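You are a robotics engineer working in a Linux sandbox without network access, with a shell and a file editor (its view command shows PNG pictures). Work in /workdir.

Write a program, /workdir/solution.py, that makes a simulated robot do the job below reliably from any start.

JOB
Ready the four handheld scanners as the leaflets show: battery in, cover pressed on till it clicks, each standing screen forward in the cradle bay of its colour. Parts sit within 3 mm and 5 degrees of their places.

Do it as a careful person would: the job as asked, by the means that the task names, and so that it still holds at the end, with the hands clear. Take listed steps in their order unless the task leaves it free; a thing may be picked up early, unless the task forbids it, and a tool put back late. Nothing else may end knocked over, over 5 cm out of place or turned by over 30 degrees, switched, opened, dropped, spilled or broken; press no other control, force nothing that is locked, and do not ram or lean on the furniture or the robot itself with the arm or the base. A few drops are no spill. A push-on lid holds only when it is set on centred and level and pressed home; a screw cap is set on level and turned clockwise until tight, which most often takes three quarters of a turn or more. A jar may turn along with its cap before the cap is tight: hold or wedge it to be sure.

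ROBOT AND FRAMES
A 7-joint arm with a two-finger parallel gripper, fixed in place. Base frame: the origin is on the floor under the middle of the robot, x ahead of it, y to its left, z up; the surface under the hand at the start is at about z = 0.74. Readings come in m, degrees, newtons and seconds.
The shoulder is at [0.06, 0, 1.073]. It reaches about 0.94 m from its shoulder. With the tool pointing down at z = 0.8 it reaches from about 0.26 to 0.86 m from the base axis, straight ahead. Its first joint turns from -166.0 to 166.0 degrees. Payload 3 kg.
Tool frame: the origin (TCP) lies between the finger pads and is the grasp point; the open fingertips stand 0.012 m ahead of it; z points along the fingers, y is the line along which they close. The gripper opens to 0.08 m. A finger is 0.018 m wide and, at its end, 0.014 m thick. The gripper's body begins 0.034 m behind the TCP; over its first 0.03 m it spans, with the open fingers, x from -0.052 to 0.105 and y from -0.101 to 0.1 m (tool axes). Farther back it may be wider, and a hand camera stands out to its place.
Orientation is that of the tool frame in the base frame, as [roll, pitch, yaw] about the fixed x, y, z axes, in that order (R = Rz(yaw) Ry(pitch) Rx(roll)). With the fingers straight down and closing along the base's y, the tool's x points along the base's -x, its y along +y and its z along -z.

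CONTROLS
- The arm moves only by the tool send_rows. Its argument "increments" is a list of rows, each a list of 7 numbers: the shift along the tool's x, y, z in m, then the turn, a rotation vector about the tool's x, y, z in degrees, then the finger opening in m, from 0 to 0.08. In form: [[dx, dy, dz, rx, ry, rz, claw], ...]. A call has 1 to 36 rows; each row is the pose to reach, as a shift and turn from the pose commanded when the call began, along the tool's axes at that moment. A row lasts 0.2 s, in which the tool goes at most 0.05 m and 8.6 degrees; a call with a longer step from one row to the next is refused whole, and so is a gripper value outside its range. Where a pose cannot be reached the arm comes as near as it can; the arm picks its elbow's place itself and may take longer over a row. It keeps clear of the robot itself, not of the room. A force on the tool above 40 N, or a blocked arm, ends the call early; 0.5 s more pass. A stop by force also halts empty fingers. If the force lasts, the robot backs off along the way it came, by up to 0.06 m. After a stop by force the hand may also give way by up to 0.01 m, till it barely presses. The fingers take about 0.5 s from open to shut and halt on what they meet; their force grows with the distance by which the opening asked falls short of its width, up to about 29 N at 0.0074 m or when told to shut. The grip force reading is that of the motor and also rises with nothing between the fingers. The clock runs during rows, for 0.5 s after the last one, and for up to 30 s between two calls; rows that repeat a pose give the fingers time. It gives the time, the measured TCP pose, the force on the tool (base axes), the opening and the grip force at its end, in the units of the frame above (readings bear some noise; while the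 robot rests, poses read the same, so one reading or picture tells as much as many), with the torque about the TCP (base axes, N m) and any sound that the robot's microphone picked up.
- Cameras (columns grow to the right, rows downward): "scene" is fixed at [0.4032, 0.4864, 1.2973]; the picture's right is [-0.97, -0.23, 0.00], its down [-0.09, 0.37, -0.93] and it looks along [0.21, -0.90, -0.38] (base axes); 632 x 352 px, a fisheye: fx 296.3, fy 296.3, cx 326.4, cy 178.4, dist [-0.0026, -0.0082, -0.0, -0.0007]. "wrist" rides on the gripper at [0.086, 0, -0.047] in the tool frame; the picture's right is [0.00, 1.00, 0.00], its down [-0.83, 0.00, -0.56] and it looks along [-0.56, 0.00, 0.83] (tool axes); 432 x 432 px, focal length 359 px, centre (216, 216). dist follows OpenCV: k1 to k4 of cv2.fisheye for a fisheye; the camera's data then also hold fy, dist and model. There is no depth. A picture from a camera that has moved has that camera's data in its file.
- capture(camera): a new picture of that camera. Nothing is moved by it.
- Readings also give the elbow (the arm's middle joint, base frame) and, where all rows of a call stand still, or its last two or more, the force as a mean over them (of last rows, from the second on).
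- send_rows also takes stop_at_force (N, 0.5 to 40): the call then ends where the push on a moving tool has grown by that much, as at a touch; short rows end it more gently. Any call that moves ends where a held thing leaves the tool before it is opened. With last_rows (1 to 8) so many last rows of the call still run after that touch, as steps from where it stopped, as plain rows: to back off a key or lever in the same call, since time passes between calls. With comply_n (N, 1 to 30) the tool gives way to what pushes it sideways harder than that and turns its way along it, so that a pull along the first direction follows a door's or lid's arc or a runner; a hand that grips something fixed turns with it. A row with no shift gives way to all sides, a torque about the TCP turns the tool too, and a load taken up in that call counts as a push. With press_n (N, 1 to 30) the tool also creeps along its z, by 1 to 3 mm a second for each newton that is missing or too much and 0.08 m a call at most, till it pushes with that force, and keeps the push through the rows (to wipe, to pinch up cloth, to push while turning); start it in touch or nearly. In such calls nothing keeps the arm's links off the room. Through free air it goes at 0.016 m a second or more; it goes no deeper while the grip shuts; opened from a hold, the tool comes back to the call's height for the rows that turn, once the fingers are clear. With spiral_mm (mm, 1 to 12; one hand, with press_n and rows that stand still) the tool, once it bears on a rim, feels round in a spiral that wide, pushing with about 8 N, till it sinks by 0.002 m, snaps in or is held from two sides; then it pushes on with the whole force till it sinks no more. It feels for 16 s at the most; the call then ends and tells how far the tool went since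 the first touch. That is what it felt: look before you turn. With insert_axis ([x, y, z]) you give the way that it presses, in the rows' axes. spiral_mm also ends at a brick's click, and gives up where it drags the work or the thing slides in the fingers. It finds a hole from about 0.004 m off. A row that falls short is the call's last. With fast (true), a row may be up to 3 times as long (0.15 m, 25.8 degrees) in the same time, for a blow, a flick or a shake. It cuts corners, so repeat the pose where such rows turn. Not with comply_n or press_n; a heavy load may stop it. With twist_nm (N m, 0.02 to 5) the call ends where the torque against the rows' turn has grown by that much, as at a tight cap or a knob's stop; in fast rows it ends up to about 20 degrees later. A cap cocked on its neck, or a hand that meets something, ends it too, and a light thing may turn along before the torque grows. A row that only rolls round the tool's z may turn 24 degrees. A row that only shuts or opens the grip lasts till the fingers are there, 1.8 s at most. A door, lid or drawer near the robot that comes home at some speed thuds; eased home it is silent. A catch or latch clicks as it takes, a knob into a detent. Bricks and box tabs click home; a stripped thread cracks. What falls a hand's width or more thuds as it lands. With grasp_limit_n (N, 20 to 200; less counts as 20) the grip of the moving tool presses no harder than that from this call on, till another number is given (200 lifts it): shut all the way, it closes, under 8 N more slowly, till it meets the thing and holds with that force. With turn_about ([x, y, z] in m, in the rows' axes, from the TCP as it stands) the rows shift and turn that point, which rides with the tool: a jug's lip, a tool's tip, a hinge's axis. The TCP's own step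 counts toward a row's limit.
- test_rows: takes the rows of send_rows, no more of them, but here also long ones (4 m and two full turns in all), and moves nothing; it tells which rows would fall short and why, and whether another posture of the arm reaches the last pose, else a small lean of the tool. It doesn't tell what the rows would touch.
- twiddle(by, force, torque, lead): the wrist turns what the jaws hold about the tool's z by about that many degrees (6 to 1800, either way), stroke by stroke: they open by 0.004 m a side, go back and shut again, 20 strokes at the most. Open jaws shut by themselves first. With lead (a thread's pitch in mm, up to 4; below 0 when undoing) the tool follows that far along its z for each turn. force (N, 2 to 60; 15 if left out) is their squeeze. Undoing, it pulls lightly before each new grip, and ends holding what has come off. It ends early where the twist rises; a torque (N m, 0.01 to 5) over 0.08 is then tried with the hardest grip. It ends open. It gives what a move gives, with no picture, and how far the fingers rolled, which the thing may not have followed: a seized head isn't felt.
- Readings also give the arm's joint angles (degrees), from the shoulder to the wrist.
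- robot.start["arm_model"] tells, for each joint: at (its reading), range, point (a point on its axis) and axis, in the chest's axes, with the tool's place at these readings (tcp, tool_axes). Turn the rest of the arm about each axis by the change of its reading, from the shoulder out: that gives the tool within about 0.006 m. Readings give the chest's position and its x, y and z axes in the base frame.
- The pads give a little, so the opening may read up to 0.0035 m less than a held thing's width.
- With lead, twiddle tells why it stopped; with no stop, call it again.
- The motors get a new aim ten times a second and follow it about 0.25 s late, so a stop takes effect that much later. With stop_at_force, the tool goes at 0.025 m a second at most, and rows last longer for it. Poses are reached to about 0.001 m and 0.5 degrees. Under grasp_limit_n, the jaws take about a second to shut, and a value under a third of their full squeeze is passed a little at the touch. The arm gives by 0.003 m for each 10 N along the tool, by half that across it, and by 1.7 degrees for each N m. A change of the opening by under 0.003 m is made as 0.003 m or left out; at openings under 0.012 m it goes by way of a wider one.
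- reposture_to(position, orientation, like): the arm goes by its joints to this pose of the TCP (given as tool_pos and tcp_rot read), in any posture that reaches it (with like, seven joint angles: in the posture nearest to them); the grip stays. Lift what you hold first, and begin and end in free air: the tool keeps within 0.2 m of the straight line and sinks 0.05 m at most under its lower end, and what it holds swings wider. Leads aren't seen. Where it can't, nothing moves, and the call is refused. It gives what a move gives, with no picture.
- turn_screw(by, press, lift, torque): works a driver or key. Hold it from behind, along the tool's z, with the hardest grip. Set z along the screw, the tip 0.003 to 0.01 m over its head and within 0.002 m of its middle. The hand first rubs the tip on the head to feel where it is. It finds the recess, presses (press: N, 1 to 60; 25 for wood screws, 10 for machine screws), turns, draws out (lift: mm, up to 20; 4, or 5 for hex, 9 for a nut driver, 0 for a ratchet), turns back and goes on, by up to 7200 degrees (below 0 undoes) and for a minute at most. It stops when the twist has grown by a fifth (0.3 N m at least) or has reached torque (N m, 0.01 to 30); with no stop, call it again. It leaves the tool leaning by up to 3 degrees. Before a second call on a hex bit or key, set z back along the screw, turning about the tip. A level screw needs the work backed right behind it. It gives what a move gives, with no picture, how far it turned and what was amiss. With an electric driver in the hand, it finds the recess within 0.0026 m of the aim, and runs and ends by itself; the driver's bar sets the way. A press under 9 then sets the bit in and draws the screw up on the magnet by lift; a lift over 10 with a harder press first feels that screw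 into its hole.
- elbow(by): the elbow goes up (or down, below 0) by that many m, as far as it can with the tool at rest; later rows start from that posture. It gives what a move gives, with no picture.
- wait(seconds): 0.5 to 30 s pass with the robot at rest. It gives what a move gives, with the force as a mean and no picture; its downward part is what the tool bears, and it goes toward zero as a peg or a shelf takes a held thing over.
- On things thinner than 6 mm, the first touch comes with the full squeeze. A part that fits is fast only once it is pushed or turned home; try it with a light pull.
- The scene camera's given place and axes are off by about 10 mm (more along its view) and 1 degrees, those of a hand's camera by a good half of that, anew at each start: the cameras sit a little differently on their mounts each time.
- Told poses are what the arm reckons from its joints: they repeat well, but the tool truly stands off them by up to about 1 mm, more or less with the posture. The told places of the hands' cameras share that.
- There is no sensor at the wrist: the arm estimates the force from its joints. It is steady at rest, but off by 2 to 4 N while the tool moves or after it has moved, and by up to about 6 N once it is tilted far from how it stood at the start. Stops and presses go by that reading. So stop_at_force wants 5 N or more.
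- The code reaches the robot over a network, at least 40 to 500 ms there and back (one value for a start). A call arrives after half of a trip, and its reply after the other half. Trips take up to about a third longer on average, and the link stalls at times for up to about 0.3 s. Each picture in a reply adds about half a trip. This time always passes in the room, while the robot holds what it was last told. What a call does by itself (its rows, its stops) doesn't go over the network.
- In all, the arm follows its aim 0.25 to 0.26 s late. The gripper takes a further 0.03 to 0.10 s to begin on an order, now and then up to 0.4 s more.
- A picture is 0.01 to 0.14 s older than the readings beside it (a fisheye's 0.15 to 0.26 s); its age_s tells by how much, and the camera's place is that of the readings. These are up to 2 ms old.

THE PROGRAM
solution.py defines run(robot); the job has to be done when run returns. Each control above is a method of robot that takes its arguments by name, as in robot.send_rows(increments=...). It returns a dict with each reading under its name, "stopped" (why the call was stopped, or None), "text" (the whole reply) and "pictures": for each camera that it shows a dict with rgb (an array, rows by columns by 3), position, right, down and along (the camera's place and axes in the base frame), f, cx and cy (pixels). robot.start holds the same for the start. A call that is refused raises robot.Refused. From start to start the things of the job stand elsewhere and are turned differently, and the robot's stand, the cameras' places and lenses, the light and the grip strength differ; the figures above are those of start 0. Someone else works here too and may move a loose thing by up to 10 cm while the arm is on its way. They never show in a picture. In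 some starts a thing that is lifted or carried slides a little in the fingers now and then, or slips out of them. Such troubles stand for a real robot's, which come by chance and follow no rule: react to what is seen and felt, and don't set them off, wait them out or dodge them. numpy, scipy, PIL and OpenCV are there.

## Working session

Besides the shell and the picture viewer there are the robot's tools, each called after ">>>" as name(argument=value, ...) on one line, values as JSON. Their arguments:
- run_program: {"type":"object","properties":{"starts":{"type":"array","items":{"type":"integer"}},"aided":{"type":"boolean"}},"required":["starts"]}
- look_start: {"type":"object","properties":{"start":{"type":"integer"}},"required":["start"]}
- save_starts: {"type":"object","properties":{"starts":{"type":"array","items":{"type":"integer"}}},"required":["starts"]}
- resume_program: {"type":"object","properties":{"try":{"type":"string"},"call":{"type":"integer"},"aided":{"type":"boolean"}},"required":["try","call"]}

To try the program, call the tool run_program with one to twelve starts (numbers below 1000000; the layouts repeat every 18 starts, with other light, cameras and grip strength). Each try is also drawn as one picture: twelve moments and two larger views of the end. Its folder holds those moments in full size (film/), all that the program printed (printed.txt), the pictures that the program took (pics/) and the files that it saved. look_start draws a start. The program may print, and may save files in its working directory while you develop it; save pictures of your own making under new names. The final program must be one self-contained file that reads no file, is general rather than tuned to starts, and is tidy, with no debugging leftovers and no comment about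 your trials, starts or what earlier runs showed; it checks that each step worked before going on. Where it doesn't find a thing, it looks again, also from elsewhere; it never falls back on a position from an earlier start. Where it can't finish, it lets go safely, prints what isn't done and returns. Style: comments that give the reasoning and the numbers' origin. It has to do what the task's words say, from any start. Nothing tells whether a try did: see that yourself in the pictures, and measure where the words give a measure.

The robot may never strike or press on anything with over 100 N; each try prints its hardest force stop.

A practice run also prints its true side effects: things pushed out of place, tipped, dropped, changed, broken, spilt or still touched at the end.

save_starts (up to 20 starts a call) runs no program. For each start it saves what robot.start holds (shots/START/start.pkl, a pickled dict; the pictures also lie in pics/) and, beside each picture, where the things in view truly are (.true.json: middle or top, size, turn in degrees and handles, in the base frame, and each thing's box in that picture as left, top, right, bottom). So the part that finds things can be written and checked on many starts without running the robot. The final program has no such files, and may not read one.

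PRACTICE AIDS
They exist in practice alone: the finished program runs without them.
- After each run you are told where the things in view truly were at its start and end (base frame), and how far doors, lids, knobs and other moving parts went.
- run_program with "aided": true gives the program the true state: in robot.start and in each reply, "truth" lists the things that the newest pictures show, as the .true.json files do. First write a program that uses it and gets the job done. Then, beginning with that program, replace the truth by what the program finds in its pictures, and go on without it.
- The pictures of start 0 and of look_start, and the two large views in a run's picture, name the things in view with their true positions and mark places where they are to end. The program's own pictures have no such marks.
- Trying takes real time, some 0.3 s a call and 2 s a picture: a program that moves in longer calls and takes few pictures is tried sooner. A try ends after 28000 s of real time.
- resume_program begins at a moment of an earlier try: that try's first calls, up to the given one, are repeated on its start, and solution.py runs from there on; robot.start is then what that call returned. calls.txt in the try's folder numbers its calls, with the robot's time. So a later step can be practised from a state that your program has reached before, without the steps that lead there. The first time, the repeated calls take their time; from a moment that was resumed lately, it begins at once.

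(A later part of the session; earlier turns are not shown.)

```bash
cd /workdir; cat src/p1_head.py src/p2_things.py src/p3_see.py
```

```text
"""Ready four handheld scanners: battery in, cover clicked on, upright in the bay of their colour.

All seeing is done with the wrist camera. Things are found by their colour and then measured by
fitting their known outlines to the picture's edges. Lengths are in m, angles in degrees.
"""
from collections import Counter, namedtuple
from contextlib import suppress
from functools import cached_property, partial
from itertools import product

import cv2
import numpy as np
from scipy.ndimage import gaussian_filter1d, minimum_filter1d
from scipy.optimize import linear_sum_assignment
from scipy.spatial.transform import Rotation

# ------------------------------------------------------------------------------------ geometry

X, Y, Z = np.eye(3)


def frame(place=(0, 0, 0), turn=(0, 0, 0)):
    """The 4 x 4 pose with this origin and this rotation vector."""
    pose = np.eye(4)
    pose[:3, :3] = cv2.Rodrigues(np.radians(np.array(turn, float)))[0]
    pose[:3, 3] = place
    return pose


def twist_of(pose):
    return np.r_[pose[:3, 3], Rotation.from_matrix(pose[:3, :3]).as_rotvec(degrees=True)]


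def inv(pose):
    return np.linalg.inv(pose)


def carry(pose, points):
    return points @ pose[:3, :3].T + pose[:3, 3]


def bearing(vector):
    return np.degrees(np.arctan2(vector[1], vector[0]))


def angle(u, v):
    return np.degrees(np.arccos(np.clip(u @ v, -1, 1)))


def wrap(degrees, low=-180):
    return (degrees - low) % 360 + low


def gap(a, b):
    """How far apart the origins of two poses are."""
    return np.linalg.norm(a[:3, 3] - b[:3, 3])


def ramp(value, zero, one):
    return np.clip((value - zero) / (one - zero), 0, 1)


def grid(*axes):
    return np.array(list(product(*axes)), float)


def nudge(pose, twist, axes):
    """The pose shifted along and turned about the given axes, round its own origin."""
    moved = frame(turn=axes @ twist[3:]) @ pose
    moved[:3, 3] = pose[:3, 3] + axes @ twist[:3]
    return moved


def box_distance(points, box):
    """Distance of each point from a box (pose, half sizes); below zero inside it."""
    beyond = np.abs(carry(inv(box[0]), points)) - box[1]
    return np.linalg.norm(np.maximum(beyond, 0), axis=1) + np.minimum(beyond.max(1), 0)


def first_hit(eye, points, boxes):
    """How far along the way from the eye to each point a box is met; 1 is at the point."""
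    share = np.full(len(points), np.inf)
    for pose, half in boxes:
        back = inv(pose)
        start = carry(back, eye)
        way = carry(back, points) - start + 1e-12
        low, high = (-half - start) / way, (half - start) / way
        enter, leave = np.minimum(low, high).max(1), np.maximum(low, high).min(1)
        share = np.where((enter < leave) & (leave > 0), np.minimum(enter, share), share)
    return share


def hidden(eye, points, boxes):
    """Which points are behind or in one of the boxes, seen from the eye."""
    return first_hit(eye, points, boxes) < 1


def shell(half, spacing):
    """Points on the faces of a box with these half sizes."""
    points = grid(*(np.linspace(-h, h, int(2 * h / spacing) + 2) for h in half))
    return points[np.isclose(np.abs(points), half).any(1)]


def skin(boxes, spacing):
    return np.concatenate([carry(pose, shell(half, spacing)) for pose, half in boxes])


# -------------------------------------------------------------------------------------- things
# The sizes were measured on the things themselves, by fitting these outlines to close pictures
# from several sides. A thing's origin is its middle. A scanner's x points to its black head and
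# its z out of its back, where the battery goes.

COLOURS = ("yellow", "red", "green", "white")
PAINT_OF = {"battery": "blue", "cover": "black", "cradle": "light"}
HALF = {"scanner": np.array([0.0748, 0.0277, 0.012]),
        "battery": np.array([0.029, 0.019, 0.0085]),
        "cover": np.array([0.033, 0.023, 0.0065])}
ROUNDING = {"scanner": 0.0038, "battery": 0.002, "cover": 0.0024}
HEAD_X = 0.062                                   # where the black head begins
WELL_X, WELL_HALF = 0.0037, (0.02975, 0.01975)   # the battery well: 0.75 mm of play a side
GLASS_X, GLASS_HALF = -0.007, (0.0635, 0.0235)   # screen and keys, on the front
# The battery stands 9 mm proud of its 8 mm deep well; the cover sits over it on the back.
SEAT = {"battery": frame((WELL_X, 0, 0.0125)), "cover": frame((WELL_X, 0, 0.0185))}
# The cradle's origin is on the table under the middle of its row of bays; x points to its rear.
BAYS_Y = (0.132, 0.044, -0.044, -0.132)
BAY_FLOOR = 0.016
CRADLE_BOXES = [(frame((0, 0, 0.023)), np.array([0.030, 0.176, 0.023])),
                (frame((-0.0085, 0, 0.008)), np.array([0.041, 0.182, 0.008])),
                (frame((0, 0, 0.004)), np.array([0.014, 0.205, 0.004]))]   # the bolted tabs
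FLAT_LABEL, UPRIGHT_LABEL = (-0.0393, 0, 0.0161), (-0.0302, 0, 0.0313)

# An outline is an array of edge points. An edge between two faces (normals a and b) counts only
# where it is a silhouette. A painted edge lies on face a, and b leads out of the colour.
EDGE = np.dtype([("at", float, 3), ("along", float, 3), ("a", float, 3), ("b", float, 3),
                 ("radius", float), ("painted", bool), ("colour", "U6")])


def edge(middle, half_way, a, b, colour, radius=0.0, painted=False):
    """Points about 4 mm apart on the edge that runs half_way to either side of the middle."""
    length = np.linalg.norm(half_way)
    count = max(3, round(length / 0.002))
    return np.array([(middle + step * half_way, half_way / length, a, b, radius, painted, colour)
                     for step in np.linspace(-1, 1, count + 2)[1:-1]], EDGE)


def box_outline(half, radius, colour, middle=(0, 0, 0)):
    core = np.diag(half - radius)
    return np.concatenate([
        edge(middle + s * core[i] + t * core[j], core[3 - i - j],
             s * np.eye(3)[i], t * np.eye(3)[j], colour, radius)
        for (i, j), s, t in product(((0, 1), (0, 2), (1, 2)), (-1, 1), (-1, 1))])


def rim(middle, u, v, face, colour, outward, painted=True):
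    """A rectangle (half sides u, v) on a face: a patch of the colour, or an opening in it."""
    return np.concatenate([
        edge(middle + s * across, 0.92 * along, face,
             outward * s * across / np.linalg.norm(across), colour, painted=painted)
        for (across, along), s in product(((u, v), (v, u)), (-1, 1))])


def scanner_outline(colour, fitted):
    half, radius = HALF["scanner"], ROUNDING["scanner"]
    body = box_outline(half, radius, colour)
    body["colour"][body["at"][:, 0] > HEAD_X] = "black"
    # Lit from below, white takes on the table's colour; it is still brighter than black.
    paint = "light" if colour == "white" else colour
    glass = rim(GLASS_X * X - half[2] * Z, GLASS_HALF[0] * X, GLASS_HALF[1] * Y, -Z, paint, -1)
    pieces = [body, glass[glass["b"][:, 0] < 0.5]]     # its frame is too thin to see at the tail
    for (face, along), side in product(((Z, Y), (Y, Z)), (-1, 1)):
        pieces.append(edge(HEAD_X * X + side * half * face, (half - radius) * along, side * face,
                           X, paint, painted=True))
    if fitted:
        top = fitted[-1]
        pieces.append(box_outline(HALF[top], ROUNDING[top], PAINT_OF[top], SEAT[top][:3, 3]))
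    if "cover" not in fitted:
        pieces.append(rim(WELL_X * X + half[2] * Z, WELL_HALF[0] * X, WELL_HALF[1] * Y, Z,
                          colour, -1, painted=False))
    return np.concatenate(pieces)


def cradle_outline():
    """The two colour labels in front of each bay, all brighter than the black cradle."""
    return np.concatenate([
        rim(y * Y + middle, height, 0.0261 * Y, face, "light", 1) for y in BAYS_Y
        for middle, height, face in ((FLAT_LABEL, 0.0066 * X, Z), (UPRIGHT_LABEL, 0.0116 * Z, -X))])


class Thing:
    """A scanner, a battery, a cover or the cradle, and what is known of it."""

    def __init__(self, kind, colour=None, pose=None):
        self.kind, self.pose = kind, pose
        self.colour = colour or PAINT_OF[kind]
        self.half = HALF.get(kind)
        self.name = f"{colour} {kind}" if colour else kind
        self.fitted = []        # what a scanner has been given so far
        self.docked = self.held = False
        self.lost = pose is None   # not, or no longer, where its pose says
        self.redraw()

    def redraw(self):
        if self.kind == "scanner":
            self.outline = scanner_outline(self.colour, self.fitted)
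        elif self.kind == "cradle":
            self.outline = cradle_outline()
        else:
            self.outline = box_outline(self.half, ROUNDING[self.kind], self.colour)

    def boxes(self, pose=None, grow=0.0):
        pose = self.pose if pose is None else pose
        own = CRADLE_BOXES if self.kind == "cradle" else [(np.eye(4), self.half)]
        own = own + [(SEAT[part], HALF[part]) for part in self.fitted]
        return [(pose @ place, half + grow) for place, half in own]

    def paint(self, points):
        """The colours at these points (own axes) of its surface."""
        colours = np.full(len(points), self.colour, "U6")
        (x, _, z), flat = points.T, points[:, :2]
        if self.kind == "cradle":
            colours[:] = np.where(x < UPRIGHT_LABEL[0] + 0.001, "any", "black")
        elif self.kind == "scanner":
            top, on_face = (self.fitted or [None])[-1], np.abs(z) > self.half[2] - 0.001
            glass = (z < 0) & (np.abs(flat - [GLASS_X, 0]) < GLASS_HALF).all(1)
            well = (z > 0) & (np.abs(flat - [WELL_X, 0]) < HALF[top or "battery"][:2] + 1e-4).all(1)
            colours[(x > HEAD_X) | glass & on_face] = "black"
            colours[well & on_face] = PAINT_OF.get(top, "black")
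        return colours

    def silhouette(self, pose, eye):
        """The outline's points that show from the eye; b becomes the way out of the colour."""
        points = self.outline.copy()
        eye = carry(inv(pose), eye)
        sight = eye - points["at"]
        a, b, painted = points["a"], points["b"], points["painted"]
        # A rounded edge shows where its surface normal is square to the line of sight.
        normal = np.cross(points["along"], sight)
        normal /= np.linalg.norm(normal, axis=1, keepdims=True)
        normal *= np.sign((normal * (a + b)).sum(1, keepdims=True))
        shows = np.where(painted, (a * sight).sum(1) > 0.2 * np.linalg.norm(sight, axis=1),
                         ((normal * a).sum(1) > 0) & ((normal * b).sum(1) > 0))
        points["at"] += points["radius"][:, None] * normal
        points["b"][~painted] = normal[~painted]
        points = points[shows]
        if self.fitted:
            # The boxes are shrunk so that their square corners do not hide the rounded edges.
            points = points[~hidden(eye, points["at"], self.boxes(np.eye(4), -0.0014))]
        return points


# -------------------------------------------------------------------------------------- seeing

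# Hue and saturation of each paint in the plane of log(red / green) and log(blue / green), with
# the table's colour as the white balance. Shadows leave these ratios alone.
PAINTS = {"red": (-10, 1.2), "yellow": (-75, 1.4), "green": (-133, 0.8), "blue": (143, 0.7)}
CELL = 0.004                      # of the top-down maps, which span 1.1 m round the base
PLAN_AXIS = np.arange(-1.1, 1.1, CELL)
# How far a fit may be expected to move a thing: shifts, then turns. Zero holds it.
SWUNG = (0.005, 0.001, 0.003, 1, 3, 1)       # tool axes: the pads fix y, and turns about x and z
SLID = (0.002, 0.002, 0.002, 0, 0, 0)
PROPPED = (0.003, 0.003, 0.003, 3, 3, 3)
ANYHOW = (0.01, 0.01, 0.01, 10, 10, 10)
GOOD = 0.7                        # the least quality of a fit that is believed
FAIR = 0.5                        # the same, for a fit that only bears out what was expected


def cells_of(points):
    """The indices of these points in a top-down map."""
    cells = np.round((points[..., :2] - PLAN_AXIS[0]) / CELL).astype(int)
    return tuple(np.moveaxis(np.clip(cells, 0, len(PLAN_AXIS) - 1), -1, 0))


def table_colour(pictures):
    """The table's colour in this light: it is the commonest of the bluish greys."""
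    pixels = np.concatenate([cv2.GaussianBlur(np.float32(rgb), (0, 0), 1.5)[::8, ::8].reshape(-1, 3)
                             for rgb in pictures])
    tint = np.log((pixels[:, ::2] + 2) / (pixels[:, 1:2] + 2))
    # In neutral light its tint is (-0.17, 0.06); a camera's cast shifts that by up to 0.2.
    near = (np.hypot(*(tint - mode).T) < 0.05
            for mode in grid(np.arange(-0.41, 0.04, 0.02), np.arange(-0.12, 0.27, 0.02)))
    return np.median(pixels[max(near, key=np.sum)], axis=0)


class Camera:
    """What all pictures share: the mount's error and the table's colour and height."""

    def __init__(self):
        self.error = np.eye(4)
        self.doubt = 0.007        # of the camera's place, till it is calibrated
        self.white = None
        self.table = 0.74

    @property
    def lying(self):
        """The leeway of a thing on the table; its height is as doubtful as the camera's."""
        return 0.02, 0.02, self.doubt, 0, 0, 20


class View:
    """One wrist picture, with the hand's state at that moment."""

    def __init__(self, picture, tool, opening, camera, held=()):
        self.rgb = picture["rgb"].astype(np.float32)
        self.told = frame(picture["position"])
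        axes = np.transpose([picture[name] for name in ("right", "down", "along")])
        self.told[:3, :3] = Rotation.from_matrix(axes).as_matrix()
        self.focal = picture["f"]
        self.centre = np.array([picture["cx"], picture["cy"]]) - 0.5   # pixel middles are whole
        self.tool, self.opening, self.camera = tool, opening, camera
        self.held = held          # boxes of what is in the hand
        self.maps = None

    @property
    def eye(self):
        return (self.told @ self.camera.error)[:3, 3]

    def project(self, points, error=None):
        local = carry(inv(self.told @ (self.camera.error if error is None else error)), points)
        return self.centre + self.focal * local[..., :2] / np.maximum(local[..., 2:], 1e-3)

    def on_plane(self, pixels, height):
        """Where the pixels' lines of sight meet a level plane; nearly level ones are cut short."""
        rays = np.c_[(pixels - self.centre) / self.focal, np.ones(len(pixels))]
        rays = rays @ (self.told @ self.camera.error)[:3, :3].T
        return self.eye + rays * (height - self.eye[2]) / np.minimum(rays[:, 2:], -0.2)

    def shows(self, points, boxes=()):
        """Which points are in the picture, clear of the fingers and not behind the boxes."""
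        pixels = self.project(points)
        inside = ((pixels > 3) & (pixels < np.array(self.rgb.shape[1::-1]) - 4)).all(1)
        half = np.array([0.011, 0.015, 0.027]) + self.camera.doubt
        fingers = [(self.tool @ frame((0, side * (self.opening / 2 + 0.016), -0.015)), half)
                   for side in (-1, 1)]
        # An edge in front of the black pads shows no better than one behind them.
        beyond = points + 2 * (points - self.eye)
        return inside & ~hidden(self.eye, beyond, fingers) & ~hidden(self.eye, points, boxes)

    def layer(self, name):
        """A map that is about 1 higher on the named colour than on the table."""
        if self.maps is None:
            level = np.log((cv2.GaussianBlur(self.rgb, (0, 0), 1) + 2) / (self.camera.white + 2))
            level = level.astype(np.float32)
            a, b, light = level[..., 0] - level[..., 1], level[..., 2] - level[..., 1], level.max(2)
            saturation, hue = np.hypot(a, b), bearing((a, b))
            self.maps = {paint: ramp(saturation, 0.3 * full, 0.7 * full)
                         * ramp(np.abs(wrap(hue - own)), 35, 18)
                         for paint, (own, full) in PAINTS.items()}
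            # Black and white are both 0.2 warmer than the table; their brightness tells which.
            grey = ramp(a - b, 0.04, 0.17) * ramp(saturation, 0.5, 0.3)
            black = 0.6 * (grey - light - ramp(saturation, 0.3, 0.7))
            self.maps.update(white=0.7 * grey + 0.4 * light, black=black,
                             light=light, rgb=self.rgb,
                             table=ramp(saturation, 0.13, 0.07), any=np.ones_like(light))
        return self.maps[name]

    def read(self, name, pixels):
        """A map's values at these pixels."""
        count = pixels.size // 2
        rows = np.resize(pixels.astype(np.float32), (count // 256 + 1, 256, 2))   # remap wants 2-D
        values = cv2.remap(self.layer(name), rows, None, cv2.INTER_LINEAR,
                           borderMode=cv2.BORDER_REPLICATE)
        depth = values.shape[2:]
        return values.reshape(-1, *depth)[:count].reshape(pixels.shape[:-1] + depth)

    def read_own(self, colours, pixels):
        """For each point (first axis), the map of that point's own colour."""
        values = np.zeros(pixels.shape[:-1], np.float32)
        for colour in set(colours):
            values[colours == colour] = self.read(colour, pixels[colours == colour])
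        return values

    @cached_property
    def from_above(self):
        """The map cells that show, 10 mm up at the things' mid height: indices, and pixels."""
        cells = np.stack(np.meshgrid(PLAN_AXIS, PLAN_AXIS, indexing="ij"), -1)
        near = np.linalg.norm(cells - self.eye[:2], axis=2) < 0.7
        points = np.c_[cells[near], np.full(near.sum(), self.camera.table + 0.01)]
        good = self.shows(points, self.held)
        return np.argwhere(near)[good], self.project(points[good])


def image_normals(view, pose, points):
    """Where outline points lie in the picture, and the unit normals out of their colour."""
    pixels, along, out = (view.project(carry(pose, points["at"] + 1e-4 * step))
                          for step in (0, points["along"], points["b"]))
    normal = (along - pixels)[:, ::-1] * [1, -1]
    normal *= np.sign((normal * (out - pixels)).sum(1, keepdims=True))
    return pixels, normal / (np.linalg.norm(normal, axis=1, keepdims=True) + 1e-12)


class Match:
    """The picture's edges that lie within reach (pixels) of a thing's outline at a pose."""

    def __init__(self, view, thing, pose, reach, boxes=()):
        points = thing.silhouette(pose, view.eye)
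        shows = view.shows(carry(pose, points["at"]), boxes)
        self.view, self.seen = view, shows.mean()
        # The outlines are true to 0.5 mm, which from close by is more than a pixel.
        self.slack = np.clip(0.0005 * view.focal / np.linalg.norm(pose[:3, 3] - view.eye), 1, 2)
        self.reach = reach = round(2 * reach * self.slack) / 2
        self.points = points = points[shows]
        self.pixels, self.normal = image_normals(view, pose, points)
        self.offset = self.weight = np.zeros(len(points))
        self.found = self.pixels
        if not len(points):
            return
        steps = np.arange(-reach - 3, reach + 3.1, 0.5)
        across = self.pixels[:, None] + steps[:, None] * self.normal[:, None]
        sideways = self.normal[:, None, ::-1] * [1, -1]
        lines = [across + shift * sideways for shift in (-1.5, 0, 1.5)]
        rgb = np.mean([view.read("rgb", line) for line in lines], 0)
        colour = np.mean([view.read_own(points["colour"], line) for line in lines], 0)
        # The colour's fall from 2.5 px inside to 2.5 px outside says which edge is the thing's
        # own and not a shadow's; the steepest change of the picture says where exactly it is.
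        slope = np.linalg.norm(gaussian_filter1d(rgb, 1.3, axis=1, order=1), axis=2)[:, 5:-5]
        fall = np.clip(colour[:, :-10] - colour[:, 10:], 0, 0.7)
        steps, mid = steps[6:-6], slope[:, 1:-1]
        peak = (mid >= slope[:, :-2]) & (mid >= slope[:, 2:])
        merit = peak * np.sqrt(mid) * fall[:, 1:-1] ** 2 * np.exp(-0.5 * (steps / reach) ** 2)
        row, best = np.arange(len(points)), merit.argmax(1)
        before, top, after = (slope[row, best + k] for k in range(3))
        self.offset = steps[best] + 0.25 * (after - before) / (2 * top - before - after + 1e-6)
        self.weight = (merit[row, best] > 0) * ramp(fall[row, best + 1], 0.1, 0.3)
        self.offset = np.where(self.weight > 0, self.offset, 0)
        self.found = self.pixels + self.offset[:, None] * self.normal

    def share(self, group=slice(None)):
        """The share of the points, or of a group of them, that have their edge where it belongs."""
        agrees = (self.weight * ramp(np.abs(self.offset) / self.slack, 2, 1))[group]
        return agrees.sum() / max(len(agrees), 5)

    @property
    def quality(self):
        """The share of agreeing points; the worse of lengthwise and crosswise edges counts double.

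        Or else a scanner that is shifted along itself, or taken end for end, would seem to fit.
        """
        lengthwise = np.abs(self.points["along"][:, 0]) > 0.5
        shares = [self.share(lengthwise), self.share(~lengthwise)]
        return (sum(shares) + min(shares)) / 3

    def misfit(self, pose, error=None):
        pixels = self.view.project(carry(pose, self.points["at"]), error)
        return ((pixels - self.found) * self.normal).sum(1)


def least_misfit(misfit, weight, leeway, start, scale):
    """Robust Gauss-Newton steps; leeway is each value's expected distance from zero."""
    leeway, values = np.array(leeway, float), start.copy()
    units = np.diag(leeway)[leeway > 0]
    for _ in range(4):
        now = misfit(values)
        slopes = np.transpose([(misfit(values + 1e-3 * unit) - now) / 1e-3 for unit in units])
        trust = weight / (1 + (now / scale) ** 2)
        pull = slopes.T @ (trust * now) + values[leeway > 0] / leeway[leeway > 0]
        values -= np.linalg.solve((slopes.T * trust) @ slopes + np.eye(len(units)), pull) @ units
    return values


def refine(view, thing, start, leeway, boxes=(), axes=np.eye(3), reaches=(7, 4, 2.5, 2.5)):
    """Pull the outline onto the picture's edges. Gives the pose and its last match."""
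    twist = np.zeros(6)
    for reach in reaches:
        match = Match(view, thing, nudge(start, twist, axes), reach, boxes)
        twist = least_misfit(lambda t: match.misfit(nudge(start, t, axes)), match.weight,
                             leeway, twist, match.reach / 4)
    pose = nudge(start, twist, axes)
    return pose, Match(view, thing, pose, 2.5, boxes)


def search(view, thing, guesses, shifts, leeway, boxes=(), axes=np.eye(3), keep=3):
    """Try every guess at every shift for colour contrast along the outline; refine the best."""
    ranked = []
    for guess in guesses:
        points = thing.silhouette(guess, view.eye)
        at = carry(guess, points["at"])
        shows = view.shows(at, boxes)
        if shows.sum() < 12:
            continue
        normal = image_normals(view, guess, points[shows])[1][:, None]
        pixels = view.project(at[shows, None] + shifts)
        # 2.5 mm to either side of the edge spans the steps between the shifts.
        band = normal * max(2.5, 0.0025 * view.focal / np.linalg.norm(guess[:3, 3] - view.eye))
        inner, outer = (view.read_own(points["colour"][shows], pixels + s * band) for s in (-1, 1))
        score = np.clip(inner - outer, -0.2, 0.7).sum(0) / np.sqrt(shows.sum() * len(shows))
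        ranked.append((score.max(), frame(shifts[score.argmax()]) @ guess))
    ranked.sort(key=lambda entry: -entry[0])
    fits = [refine(view, thing, pose, leeway, boxes, axes) for _, pose in ranked[:keep]]
    return max(fits, key=lambda fit: fit[1].quality * fit[1].seen ** 0.3, default=(None, None))


def blobs(view, colour):
    """Middles (x, y) of the patches of a colour that have table round them, the widest first."""
    cells, pixels = view.from_above
    if not len(cells):
        return []
    corner = cells.min(0)
    cells = tuple((cells - corner).T)

    def mean(values, radius):
        sheet = np.zeros(np.max(cells, axis=1) + 1, np.float32)
        sheet[cells] = values
        disc = cv2.getStructuringElement(cv2.MORPH_ELLIPSE, (2 * round(radius / CELL) + 1,) * 2)
        return cv2.filter2D(sheet, -1, disc / disc.sum(), borderType=cv2.BORDER_CONSTANT)

    own, table = view.read(colour, pixels), view.read("table", pixels)
    # 16 mm fits within the narrowest patch, a battery; 60 mm reaches past any thing's side.
    around = mean(table, 0.06)
    contrast = mean(own, 0.016) - mean(own * table, 0.06) / (around + 1e-3) * mean(1, 0.016)
    height = cv2.GaussianBlur(np.clip(contrast, 0, 0.9), (0, 0), 0.008 / CELL)
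    peaks = (height == cv2.dilate(height, np.ones((7, 7)))) & (contrast > 0.45) & (around > 0.12)
    return PLAN_AXIS[np.argwhere(peaks)[np.argsort(-height[peaks])] + corner]


def table_round(match):
    """The share of a matched outline that has bare table just outside it."""
    outer = ~match.points["painted"] & (match.points["radius"] > 0)
    if not outer.any():
        return 0.0
    return match.view.read("table", (match.pixels + 5 * match.normal)[outer]).mean()
```

```bash
cd /workdir; cat src/p4_find.py src/p5_arm.py src/p6_bench.py
```

```text
def table_shifts(count):
    return grid(*[np.arange(-count, count + 1) * 0.004] * 2, [0])


def resting(thing, pose, table):
    """The pose, raised or lowered so that the thing rests on the table."""
    lowest = min(carry(place, grid(*zip(-half, half)))[:, 2].min()
                 for place, half in thing.boxes(pose))
    return frame((table - lowest) * Z) @ pose


def tilt(pose):
    """How far the most nearly upright axis is from upright."""
    return np.degrees(np.arccos(min(np.abs(pose[2, :3]).max(), 1)))


def level(pose):
    """The pose with its most nearly upright axis set quite upright."""
    axis = np.abs(pose[2, :3]).argmax()
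    pivot = np.cross(pose[:3, axis] * np.sign(pose[2, axis]), Z)
    turn = pivot / (np.linalg.norm(pivot) + 1e-12) * tilt(pose)
    return nudge(pose, np.r_[0, 0, 0, turn], np.eye(3))


def settled(thing, pose, table):
    """The pose set flat on the table if it is nearly so. If not, the thing rests on something."""
    flat = resting(thing, level(pose), table)
    return flat if tilt(pose) < 8 and gap(flat, pose) < 0.006 else pose


def spot(view, model, boxes):
    """Things like the model that lie on the table, as (merit, pose).

    Nothing is sought behind the boxes, which are those of things already accounted for.
    """
    camera = view.camera
    # A scanner's widest patch of colour is its tail; the small parts look alike end for end.
    scanner = model.kind == "scanner"
    flat = resting(model, frame(0.05 * X * scanner), camera.table)
    found, taken = [], list(boxes)
    for x, y in blobs(view, model.colour):
        if hidden(view.eye, np.array([[x, y, camera.table + 0.01]]), taken)[0]:
            continue
        guesses = [frame((x, y, 0), yaw * Z) @ flat
                   for yaw in (range(0, 360, 8) if scanner else range(0, 180, 12))]
        pose, match = search(view, model, guesses, table_shifts(3), camera.lying, taken)
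        if match and match.quality > GOOD and match.seen > 0.65 and table_round(match) > 0.3:
            found.append((match.quality * match.seen, resting(model, pose, camera.table)))
            taken += model.boxes(pose)
    return found


def upturned(view, part):
    """Whether a close view shows the underside of a part that lies flat."""
    axes = [np.arange(-half, half, 0.0005) for half in part.half[:2]]
    points = carry(level(part.pose), grid(*axes, [0])) + part.half[2] * Z
    face = np.log(view.read("rgb", view.project(points)) + 3).reshape(len(axes[0]), -1, 3)
    if part.kind == "battery":
        # The white print on top has 0.7 to 1.1 more log(red / blue); the underside is plain.
        redness = (face[..., 0] - face[..., 2])[10:-10, 10:-10]
        return np.percentile(redness, 95) - np.median(redness) < 0.35
    # A cover's rim is about 1 brighter than the hollow 3 mm farther in; on top it is 0.25 at most.
    sides = [np.rot90(face.mean(2), k)[14:-14] for k in range(4)]
    return np.mean([np.median(side[:, 3] - side[:, 9]) for side in sides]) > 0.45


def spot_cradle(view, cradle, boxes):
    """The best fit of the row of labels, taking each patch of paint for each of the bays."""
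    table = view.camera.table
    patches = [(x, y, table) for colour in COLOURS[:3] for x, y in blobs(view, colour)
               if not hidden(view.eye, np.array([[x, y, table + 0.01]]), boxes)[0]]
    # The cradle faces the robot, give or take 40 degrees. Seen aslant, a bay's two labels make
    # one patch 28 mm in front of it.
    guesses = [frame(patch, (bearing(patch) + turn) * Z) @ frame((0.028, -y, 0))
               for patch, y, turn in product(patches[:4], BAYS_Y, range(-40, 41, 2))]
    return search(view, cradle, guesses, table_shifts(3), view.camera.lying, boxes, keep=5)


def bay_colours(view, cradle):
    """For each colour, the y of the bay whose labels have it."""
    labels = grid([0], BAYS_Y, [0])[:, None] + np.concatenate(
        [label + grid([0], np.linspace(-0.018, 0.018, 5), [0])
         for label in (FLAT_LABEL, UPRIGHT_LABEL)])
    pixels = view.project(carry(cradle.pose, labels))
    shares = np.array([view.read(colour, pixels).mean(1) for colour in COLOURS])
    return {COLOURS[row]: BAYS_Y[column]
            for row, column in zip(*linear_sum_assignment(shares, maximize=True))}


def calibrate(camera, thing, matches, boxes):
    """Find the camera's error, and the table's height, from matches of one thing from all round.

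    Only the right error makes all views agree on where the thing lies. Tells whether they do.
    """
    start, values = thing.pose, np.zeros(12)
    leeway = (0.02, 0.02, 0.002, 0, 0, 10) + (0.007,) * 3 + (0.7,) * 3

    def misfit(trial):
        pose, error = nudge(start, trial[:6], np.eye(3)), frame(trial[6:9], trial[9:])
        return np.concatenate([match.misfit(pose, error) for match in matches])

    for scale in (10, 3, 1, 0.6, 0.5):
        weight = np.concatenate([match.weight for match in matches])
        values = least_misfit(misfit, weight, leeway, values, scale)
        pose, camera.error = nudge(start, values[:6], np.eye(3)), frame(values[6:9], values[9:])
        if scale <= 1:
            matches = [Match(match.view, thing, pose, 3, boxes) for match in matches]
    if min(match.quality for match in matches) < GOOD:
        camera.error = np.eye(4)
        return False
    camera.table += values[2]
    camera.doubt = 0.001
    return True


# ------------------------------------------------------------------------------------- the arm
# An aim is (x, y, z, yaw, pitch). The fingers always close along a level line. Yaw is the hand's
# heading, with the camera at its rear; a pitch above zero swings the fingertips forward.

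SHOULDER = np.array([0.06, 0, 1.073])
SWING = 102           # to either side; farther round, the arm would meet the robot's own body
WIDE = 0.08
FINGERTIP = 0.012
STEEP, IN_PLANE = 45, 10   # a hand that leans steeply keeps this near to the arm's own plane
GIVE = 0.00047        # m for each N pressed, as measured by how far the hand sinks on opening


class Setback(Exception):
    """A step did not work out; the job recovers and tries again."""


def tool_pose(aim):
    return frame(aim[:3], aim[3] * Z) @ frame(turn=(180 - aim[4]) * Y)


def aim_of(tool):
    yaw = bearing(tool[:3, 1]) - 90
    forward, _, up = frame(turn=-yaw * Z)[:3, :3] @ tool[:3, 2]
    return np.array([*tool[:3, 3], yaw, bearing((-up, forward))])


def aim_for(pose, in_hand):
    """The aim that brings a thing, held like this, to this pose."""
    aim = aim_of(pose @ inv(in_hand))
    aim[:3] = pose[:3, 3] - tool_pose(aim)[:3, :3] @ in_hand[:3, 3]
    return aim


def raised(aim, height):
    return aim + [0, 0, height, 0, 0]


def backed(aim, distance):
    return aim - [*(distance * tool_pose(aim)[:3, 2]), 0, 0]


def viewpoint(point, yaw, pitch, distance):
    """The aim that has the point in the middle of the picture at this distance."""
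    focus = np.array([0.086, 0, -0.047]) + distance * np.array([-0.563, 0, 0.826])
    return np.array([*(point - tool_pose([0, 0, 0, yaw, pitch])[:3, :3] @ focus), yaw, pitch])


def polar(aim):
    """(radius, azimuth, z, wrist turn, pitch) about the first joint.

    The last joint allows wrist turns from -119 to 209, so they are counted round their middle.
    """
    out = aim[:2] - SHOULDER[:2]
    return np.array([np.hypot(*out), bearing(out), aim[2], wrap(aim[3] - bearing(out), -135),
                     aim[4]])


def from_polar(radius, azimuth, z, turn=0, pitch=0):
    x, y, _ = SHOULDER + frame(turn=azimuth * Z)[:3, 0] * radius
    return np.array([x, y, z, azimuth + turn, pitch])


def reachable(aim, spare=0.0):
    """Whether the arm gets there with its elbow up. The lengths are those of its arm model."""
    radius, azimuth, z, turn, pitch = polar(aim)
    fingers = tool_pose([0, 0, 0, turn, pitch])[:3, 2]
    # The last joint lies 0.207 m behind the TCP and 0.088 m beside the wrist's middle, which
    # gets 0.719 m from the shoulder with the arm stretched; 0.712 keeps the elbow bent.
    joint = np.array([radius, 0, z - SHOULDER[2]]) - 0.207 * fingers
    beside = joint - (joint @ fingers) * fingers
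    wrist = joint - 0.088 * beside / np.linalg.norm(beside)
    stretch = np.linalg.norm(wrist)
    if stretch > 0.712 - spare or radius < 0.24 or abs(azimuth) > SWING or not -107 < turn < 197:
        return False
    if abs(pitch) > STEEP and abs(turn) > IN_PLANE:
        return False
    # The upper arm spans 0.327 m and the forearm 0.393 m, 12 degrees off its own axis. The wrist
    # bends upward by 32 degrees at the most.
    corner = np.arccos(min((stretch ** 2 + 0.393 ** 2 - 0.327 ** 2) / (2 * 0.393 * stretch), 1))
    forearm = bearing(wrist[::2]) - np.degrees(corner) - 12
    return bearing(fingers[::2]) - forearm < 28 or fingers[0] < 0


def between(start, end, step, turn):
    """Aims from start to end in steps, swinging round the base so as to keep clear of it."""
    a, b = polar(start), polar(end)
    radial, swing, rise, wrist, pitch = b - a
    shift = np.linalg.norm([radial, np.radians(swing) * max(a[0], b[0]), rise])
    count = int(max(shift / step, np.hypot(swing + wrist, pitch) / turn)) + 1
    return [from_polar(*(a + (b - a) * k / count)) for k in range(1, count + 1)]


# The gripper's body with the camera, as the data sheet spans it plus 3 mm, and the wrist behind.
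BODY = np.concatenate([shell((0.082, 0.104, 0.0345), 0.018) + (0.026, 0, -0.0655),
                       shell((0.06, 0.06, 0.1), 0.05) + (0, 0, -0.2)])


def hand_points(opening):
    """Points all over the hand (tool axes). A finger thickens from 14 mm at its tip."""
    x, side, outer, z = grid((-0.009, 0, 0.009), (-1, 1), (0, 0.5, 1),
                             np.linspace(-0.034, FINGERTIP, 9)).T
    thickness = np.interp(z, (-0.034, -0.011, FINGERTIP), (0.027, 0.017, 0.014))
    return np.concatenate([BODY, np.c_[x, side * (opening / 2 + outer * thickness), z]])


class Arm:
    def __init__(self, robot):
        self.robot = robot
        self.claw = WIDE
        self.note(robot.start)
        self.commanded = self.tool        # rows count from here, and no reading tells it

    def note(self, reply):
        self.reply = reply
        self.tool = frame(reply["tool_pos"])
        self.tool[:3, :3] = Rotation.from_euler("xyz", reply["tcp_rot"], degrees=True).as_matrix()
        self.aim = aim_of(self.tool)
        self.opening = reply["opening"]

    def send(self, aims, **how):
        """Run through the aims, a row each. Gives the reason if the arm was stopped."""
        # 24 rows of 7 degrees stay under half a turn, so their rotation vectors are unambiguous.
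        for first in range(0, len(aims), 24):
            poses = [tool_pose(aim) for aim in aims[first:first + 24]]
            rows = [[*twist_of(inv(self.commanded) @ pose), self.claw] for pose in poses]
            try:
                self.note(self.robot.send_rows(increments=np.array(rows).tolist(), **how))
            except self.robot.Refused as refusal:
                self.commanded = self.tool
                return str(refusal)
            error = twist_of(inv(poses[-1]) @ self.tool)
            if self.reply["stopped"] or "press_n" in how:
                error[2] += GIVE * how.get("press_n", 0)
            elif how:
                error *= 0        # a touch too light to stop the arm may hold it back
            elif np.abs(error / [0.001, 0.001, 0.001, 0.5, 0.5, 0.5]).max() < 1.5:
                error *= 0.3      # within the arm's own scatter: only a lasting error adds up
            self.commanded = poses[-1] @ frame(error[:3], error[3:])
            if self.reply["stopped"]:
                return self.reply["stopped"]
        return None

    def follow(self, aims, step=0.035, turn=7, **how):
        """Go by way of these aims, pausing for a row at each so as not to cut the corner."""
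        path = []
        for start, end in zip([self.aim, *aims], aims):
            path += between(start, end, step, turn) + [end]
        return self.send(path, **how)

    def miss(self, aim):
        """How far the hand is off the aim; a degree counts as 1 mm, its effect at 57 mm."""
        turn = np.hypot(wrap(aim[3] - self.aim[3]), aim[4] - self.aim[4])
        return max(np.linalg.norm(aim[:3] - self.aim[:3]), turn / 1000)

    def grip(self, claw):
        self.claw = float(np.clip(claw, 0, WIDE))
        self.send([self.aim] * 2)

    def lift_elbow(self, slack=20):
        """The elbow drifts sideways over many moves, which uses up the last joint's range.

        With the hand leaning the wrist may be straight, and then this would wind it up instead.
        """
        if abs(self.reply["joint angles"][2]) > slack and abs(self.aim[4]) < 10:
            with suppress(self.robot.Refused):
                self.note(self.robot.elbow(by=0.3))

    def unwind(self, height):
        """Rise, draw in, and there take the plain elbow-up posture, whatever the joints were at."""
        _, azimuth, _, turn, pitch = polar(self.aim)
        azimuth, turn = np.clip(azimuth, -80, 80), np.clip(turn, -90, 180)
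        home = from_polar(0.42, azimuth, height, turn)
        self.follow([raised(self.aim, 0.06), from_polar(0.42, azimuth, height, turn, pitch)])
        turned = Rotation.from_matrix(tool_pose(home)[:3, :3]).as_euler("xyz", degrees=True)
        with suppress(self.robot.Refused):
            self.note(self.robot.reposture_to(position=home[:3].tolist(),
                                              orientation=turned.tolist(),
                                              like=[azimuth, -19, 0, 146, 0, 53, -turn]))
            self.commanded = self.tool


# ----------------------------------------------------------------------------------- the bench

LEAFLET_LEAN = 0.5                # they lean back by 28 degrees: tan 28 = 0.53
ROW_Y = np.arange(-0.8, 0.8, 0.01)


class Bench:
    """What lies where, as far as the pictures have told."""

    def __init__(self):
        self.camera = Camera()
        self.scanners = [Thing("scanner", colour) for colour in COLOURS]
        self.parts = []           # loose batteries and covers
        self.cradle = Thing("cradle")
        self.bays = {}
        self.feet = None          # for each of ROW_Y, the x at which leaflets or the edge begin
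        self.traces = []          # (name, place) of the things that went missing
        self.inland = None        # top-down map of the distance from the table's edge

    def things(self, but=()):
        return [thing for thing in [self.cradle, *self.scanners, *self.parts]
                if not (thing.lost or thing.held or thing in but)]

    def boxes(self, but=(), grow=0.0):
        return [box for thing in self.things(but) for box in thing.boxes(grow=grow)]

    def loose(self, kind):
        return [part for part in self.things() if part.kind == kind]

    def missing(self):
        """The things that the job still needs and whose places are not known."""
        names = [thing.name for thing in [self.cradle, *self.scanners] if thing.lost]
        for kind in SEAT:
            needed = sum(kind not in scanner.fitted for scanner in self.scanners)
            at_hand = sum(part.kind == kind and not part.lost for part in self.parts)
            names += [kind] * (needed - at_hand)
        return names

    def berth(self, scanner):
        """Where a scanner is to stand: head up, its back to the cradle's rear."""
        pose = frame((0, self.bays[scanner.colour], BAY_FLOOR + scanner.half[0]))
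        pose[:3, :3] = np.transpose([Z, -Y, X])
        return self.cradle.pose @ pose

    def lose(self, thing):
        thing.lost = True
        self.traces.append((thing.name, thing.pose[:3, 3]))
        self.parts = [part for part in self.parts if not part.lost]

    def forget(self, which=lambda thing: True):
        """Drop what is known of the loose things, or of some of them."""
        for thing in self.things([self.cradle]):
            if not thing.docked and which(thing):
                self.lose(thing)

    def contradicted(self, thing, views, least_seen):
        """Whether the thing should show in a view and does not. If it does, its pose is renewed."""
        doubted = False
        leeway = self.camera.lying if tilt(thing.pose) < 1 else PROPPED
        for view in views:
            boxes = self.boxes([thing]) + list(view.held)
            points = carry(thing.pose, thing.silhouette(thing.pose, view.eye)["at"])
            if view.shows(points, boxes).mean() > least_seen:
                pose, match = refine(view, thing, thing.pose, leeway, boxes)
                if match.quality > (FAIR if gap(pose, thing.pose) < 0.003 else GOOD):
                    thing.pose = settled(thing, pose, self.camera.table)
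                    return False
                doubted = True
        return doubted

    def in_berth(self, scanner, view):
        """Whether the view shows the scanner in its bay, within the 3 mm and 5 degrees allowed."""
        berth = self.berth(scanner)
        pose, match = refine(view, scanner, berth, PROPPED,
                             self.boxes([scanner], -0.001) + list(view.held))
        # One picture tells a distance only by the thing's size, and so to about 1.5 %.
        within = max(0.003, 0.015 * np.linalg.norm(berth[:3, 3] - view.eye))
        scanner.docked = (match.quality > FAIR and gap(pose, berth) < within
                          and angle(pose[:3, 0], Z) < 5)
        if scanner.docked:
            scanner.pose, scanner.lost = berth, False
        return scanner.docked

    def find_scanners(self, views):
        for scanner in self.scanners:
            if scanner.lost:
                found = [find for view in views
                         for find in spot(view, scanner, self.boxes() + list(view.held))
                         if self.on_table(find[1][:3, 3])]
                if found:
                    scanner.pose, scanner.lost = max(found, key=lambda find: find[0])[1], False

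    def find_cradle(self, views):
        boxes = self.boxes([self.cradle])
        fits = [spot_cradle(view, self.cradle, boxes) for view in views]
        fits = [(pose, match) for pose, match in fits if match and match.quality > 0.55]
        if fits:
            pose, match = max(fits, key=lambda fit: fit[1].quality * fit[1].seen)
            self.cradle.pose = resting(self.cradle, pose, self.camera.table)
            self.cradle.lost = False
            self.bays = bay_colours(match.view, self.cradle)

    def find_parts(self, views):
        for kind in SEAT:
            boxes = self.boxes(grow=self.camera.doubt)
            found = [find for view in views
                     for find in spot(view, Thing(kind), boxes + list(view.held))]
            for _, pose in sorted(found, key=lambda find: -find[0]):
                middle = pose[None, :3, 3]
                if self.on_table(middle[0]) and all(box_distance(middle, box)[0] > 0.012
                                                    for box in self.boxes()):
                    self.parts.append(Thing(kind, pose=pose))

    def find_fallen(self, point, views):
        """Find what is missing near the point, however it lies."""
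        self.forget(lambda thing: self.contradicted(thing, views, 0.75))
        for scanner in self.scanners:
            if scanner.lost and not any(self.in_berth(scanner, view) for view in views):
                merit, pose = Hunt(self, scanner, views).best(point)
                if merit > FAIR:
                    scanner.pose, scanner.lost = pose, False
        for kind in SEAT:
            if kind in self.missing():
                merit, pose = Hunt(self, Thing(kind), views).best(point)
                if merit > 0.6:           # a plain box fits by chance with up to 0.55
                    # Its outline does not tell which face is up; a close look will.
                    pose = pose @ frame(turn=180 * X * (pose[2, 2] < 0))
                    self.parts.append(Thing(kind, pose=pose))

    def absorb(self, views, target=None):
        """Bring everything up to date with these views. A part of the target is enough to judge."""
        self.forget(lambda thing: self.contradicted(thing, views, 0.4 if thing is target else 0.75))
        self.find_scanners(views)
        self.find_parts(views)
        # With the hand leaning, a cover's hollow glints and is no darker than its rim.
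        if target in self.parts and abs(target.pose[2, 2] * views[-1].tool[2, 2]) > 0.99:
            if upturned(views[-1], target) != (target.pose[2, 2] < 0):
                target.pose = target.pose @ frame(turn=180 * X)

    def chart(self, views):
        """Map the table's extent, and from it the foot of the leaflets behind the cradle."""
        free = np.zeros((len(PLAN_AXIS),) * 2, np.uint8)
        boxes = self.boxes(grow=0.008)
        for view in views:
            cells, _ = view.from_above
            points = np.c_[PLAN_AXIS[cells], np.full(len(cells), self.camera.table)]
            # What the things hide counts as table, but no farther than 50 mm behind the bays.
            masked = hidden(view.eye, points, boxes)
            masked &= carry(inv(self.cradle.pose), points)[:, 0] < 0.05
            bare = view.read("table", view.project(points)) > 0.6
            free[tuple(cells[masked | bare].T)] = 1
        free = cv2.morphologyEx(free, cv2.MORPH_OPEN, np.ones((3, 3)))
        # Parts not yet found leave holes of up to 90 mm, which are no edges.
        free = cv2.morphologyEx(free, cv2.MORPH_CLOSE, cv2.getStructuringElement(
            cv2.MORPH_ELLIPSE, (round(0.09 / CELL) | 1,) * 2))
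        free[[0, -1]] = free[:, [0, -1]] = 0
        self.inland = cv2.distanceTransform(free, cv2.DIST_L2, 3) * CELL
        depths = np.arange(-0.12, 0.2, CELL)
        rows = self.depth_inland(carry(self.cradle.pose, grid(depths, ROW_Y, [0])))
        blocked = rows.reshape(len(depths), -1) == 0
        blocked[-1] = True
        self.feet = minimum_filter1d(depths[blocked.argmax(0)], 7)

    def depth_inland(self, points):
        return self.inland[cells_of(points)]

    def on_table(self, point):
        """Not past the edge or the leaflets' feet: those carry pictures of the things sought."""
        return self.inland is None or self.depth_inland(point) > 0.02

    def clearance(self, points, boxes):
        """The least distance of the points from the boxes and (less 8 mm) from the leaflets."""
        room = [0.05 if points[:, 2].min() > self.camera.table else -1]
        if self.feet is not None:
            x, y, z = carry(inv(self.cradle.pose), points).T
            near = np.abs(y) < 0.6          # farther out the map ends at the table's edge
            wall = np.interp(y, ROW_Y, self.feet) + LEAFLET_LEAN * z - x - 0.008
            room.append(wall[near].min(initial=1))
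        low, high = points.min(0), points.max(0)
        for box in boxes:
            middle = box[0][:3, 3]
            if np.linalg.norm(middle - np.clip(middle, low, high)) < np.linalg.norm(box[1]) + 0.05:
                room.append(box_distance(points, box).min())
        return min(room)
```

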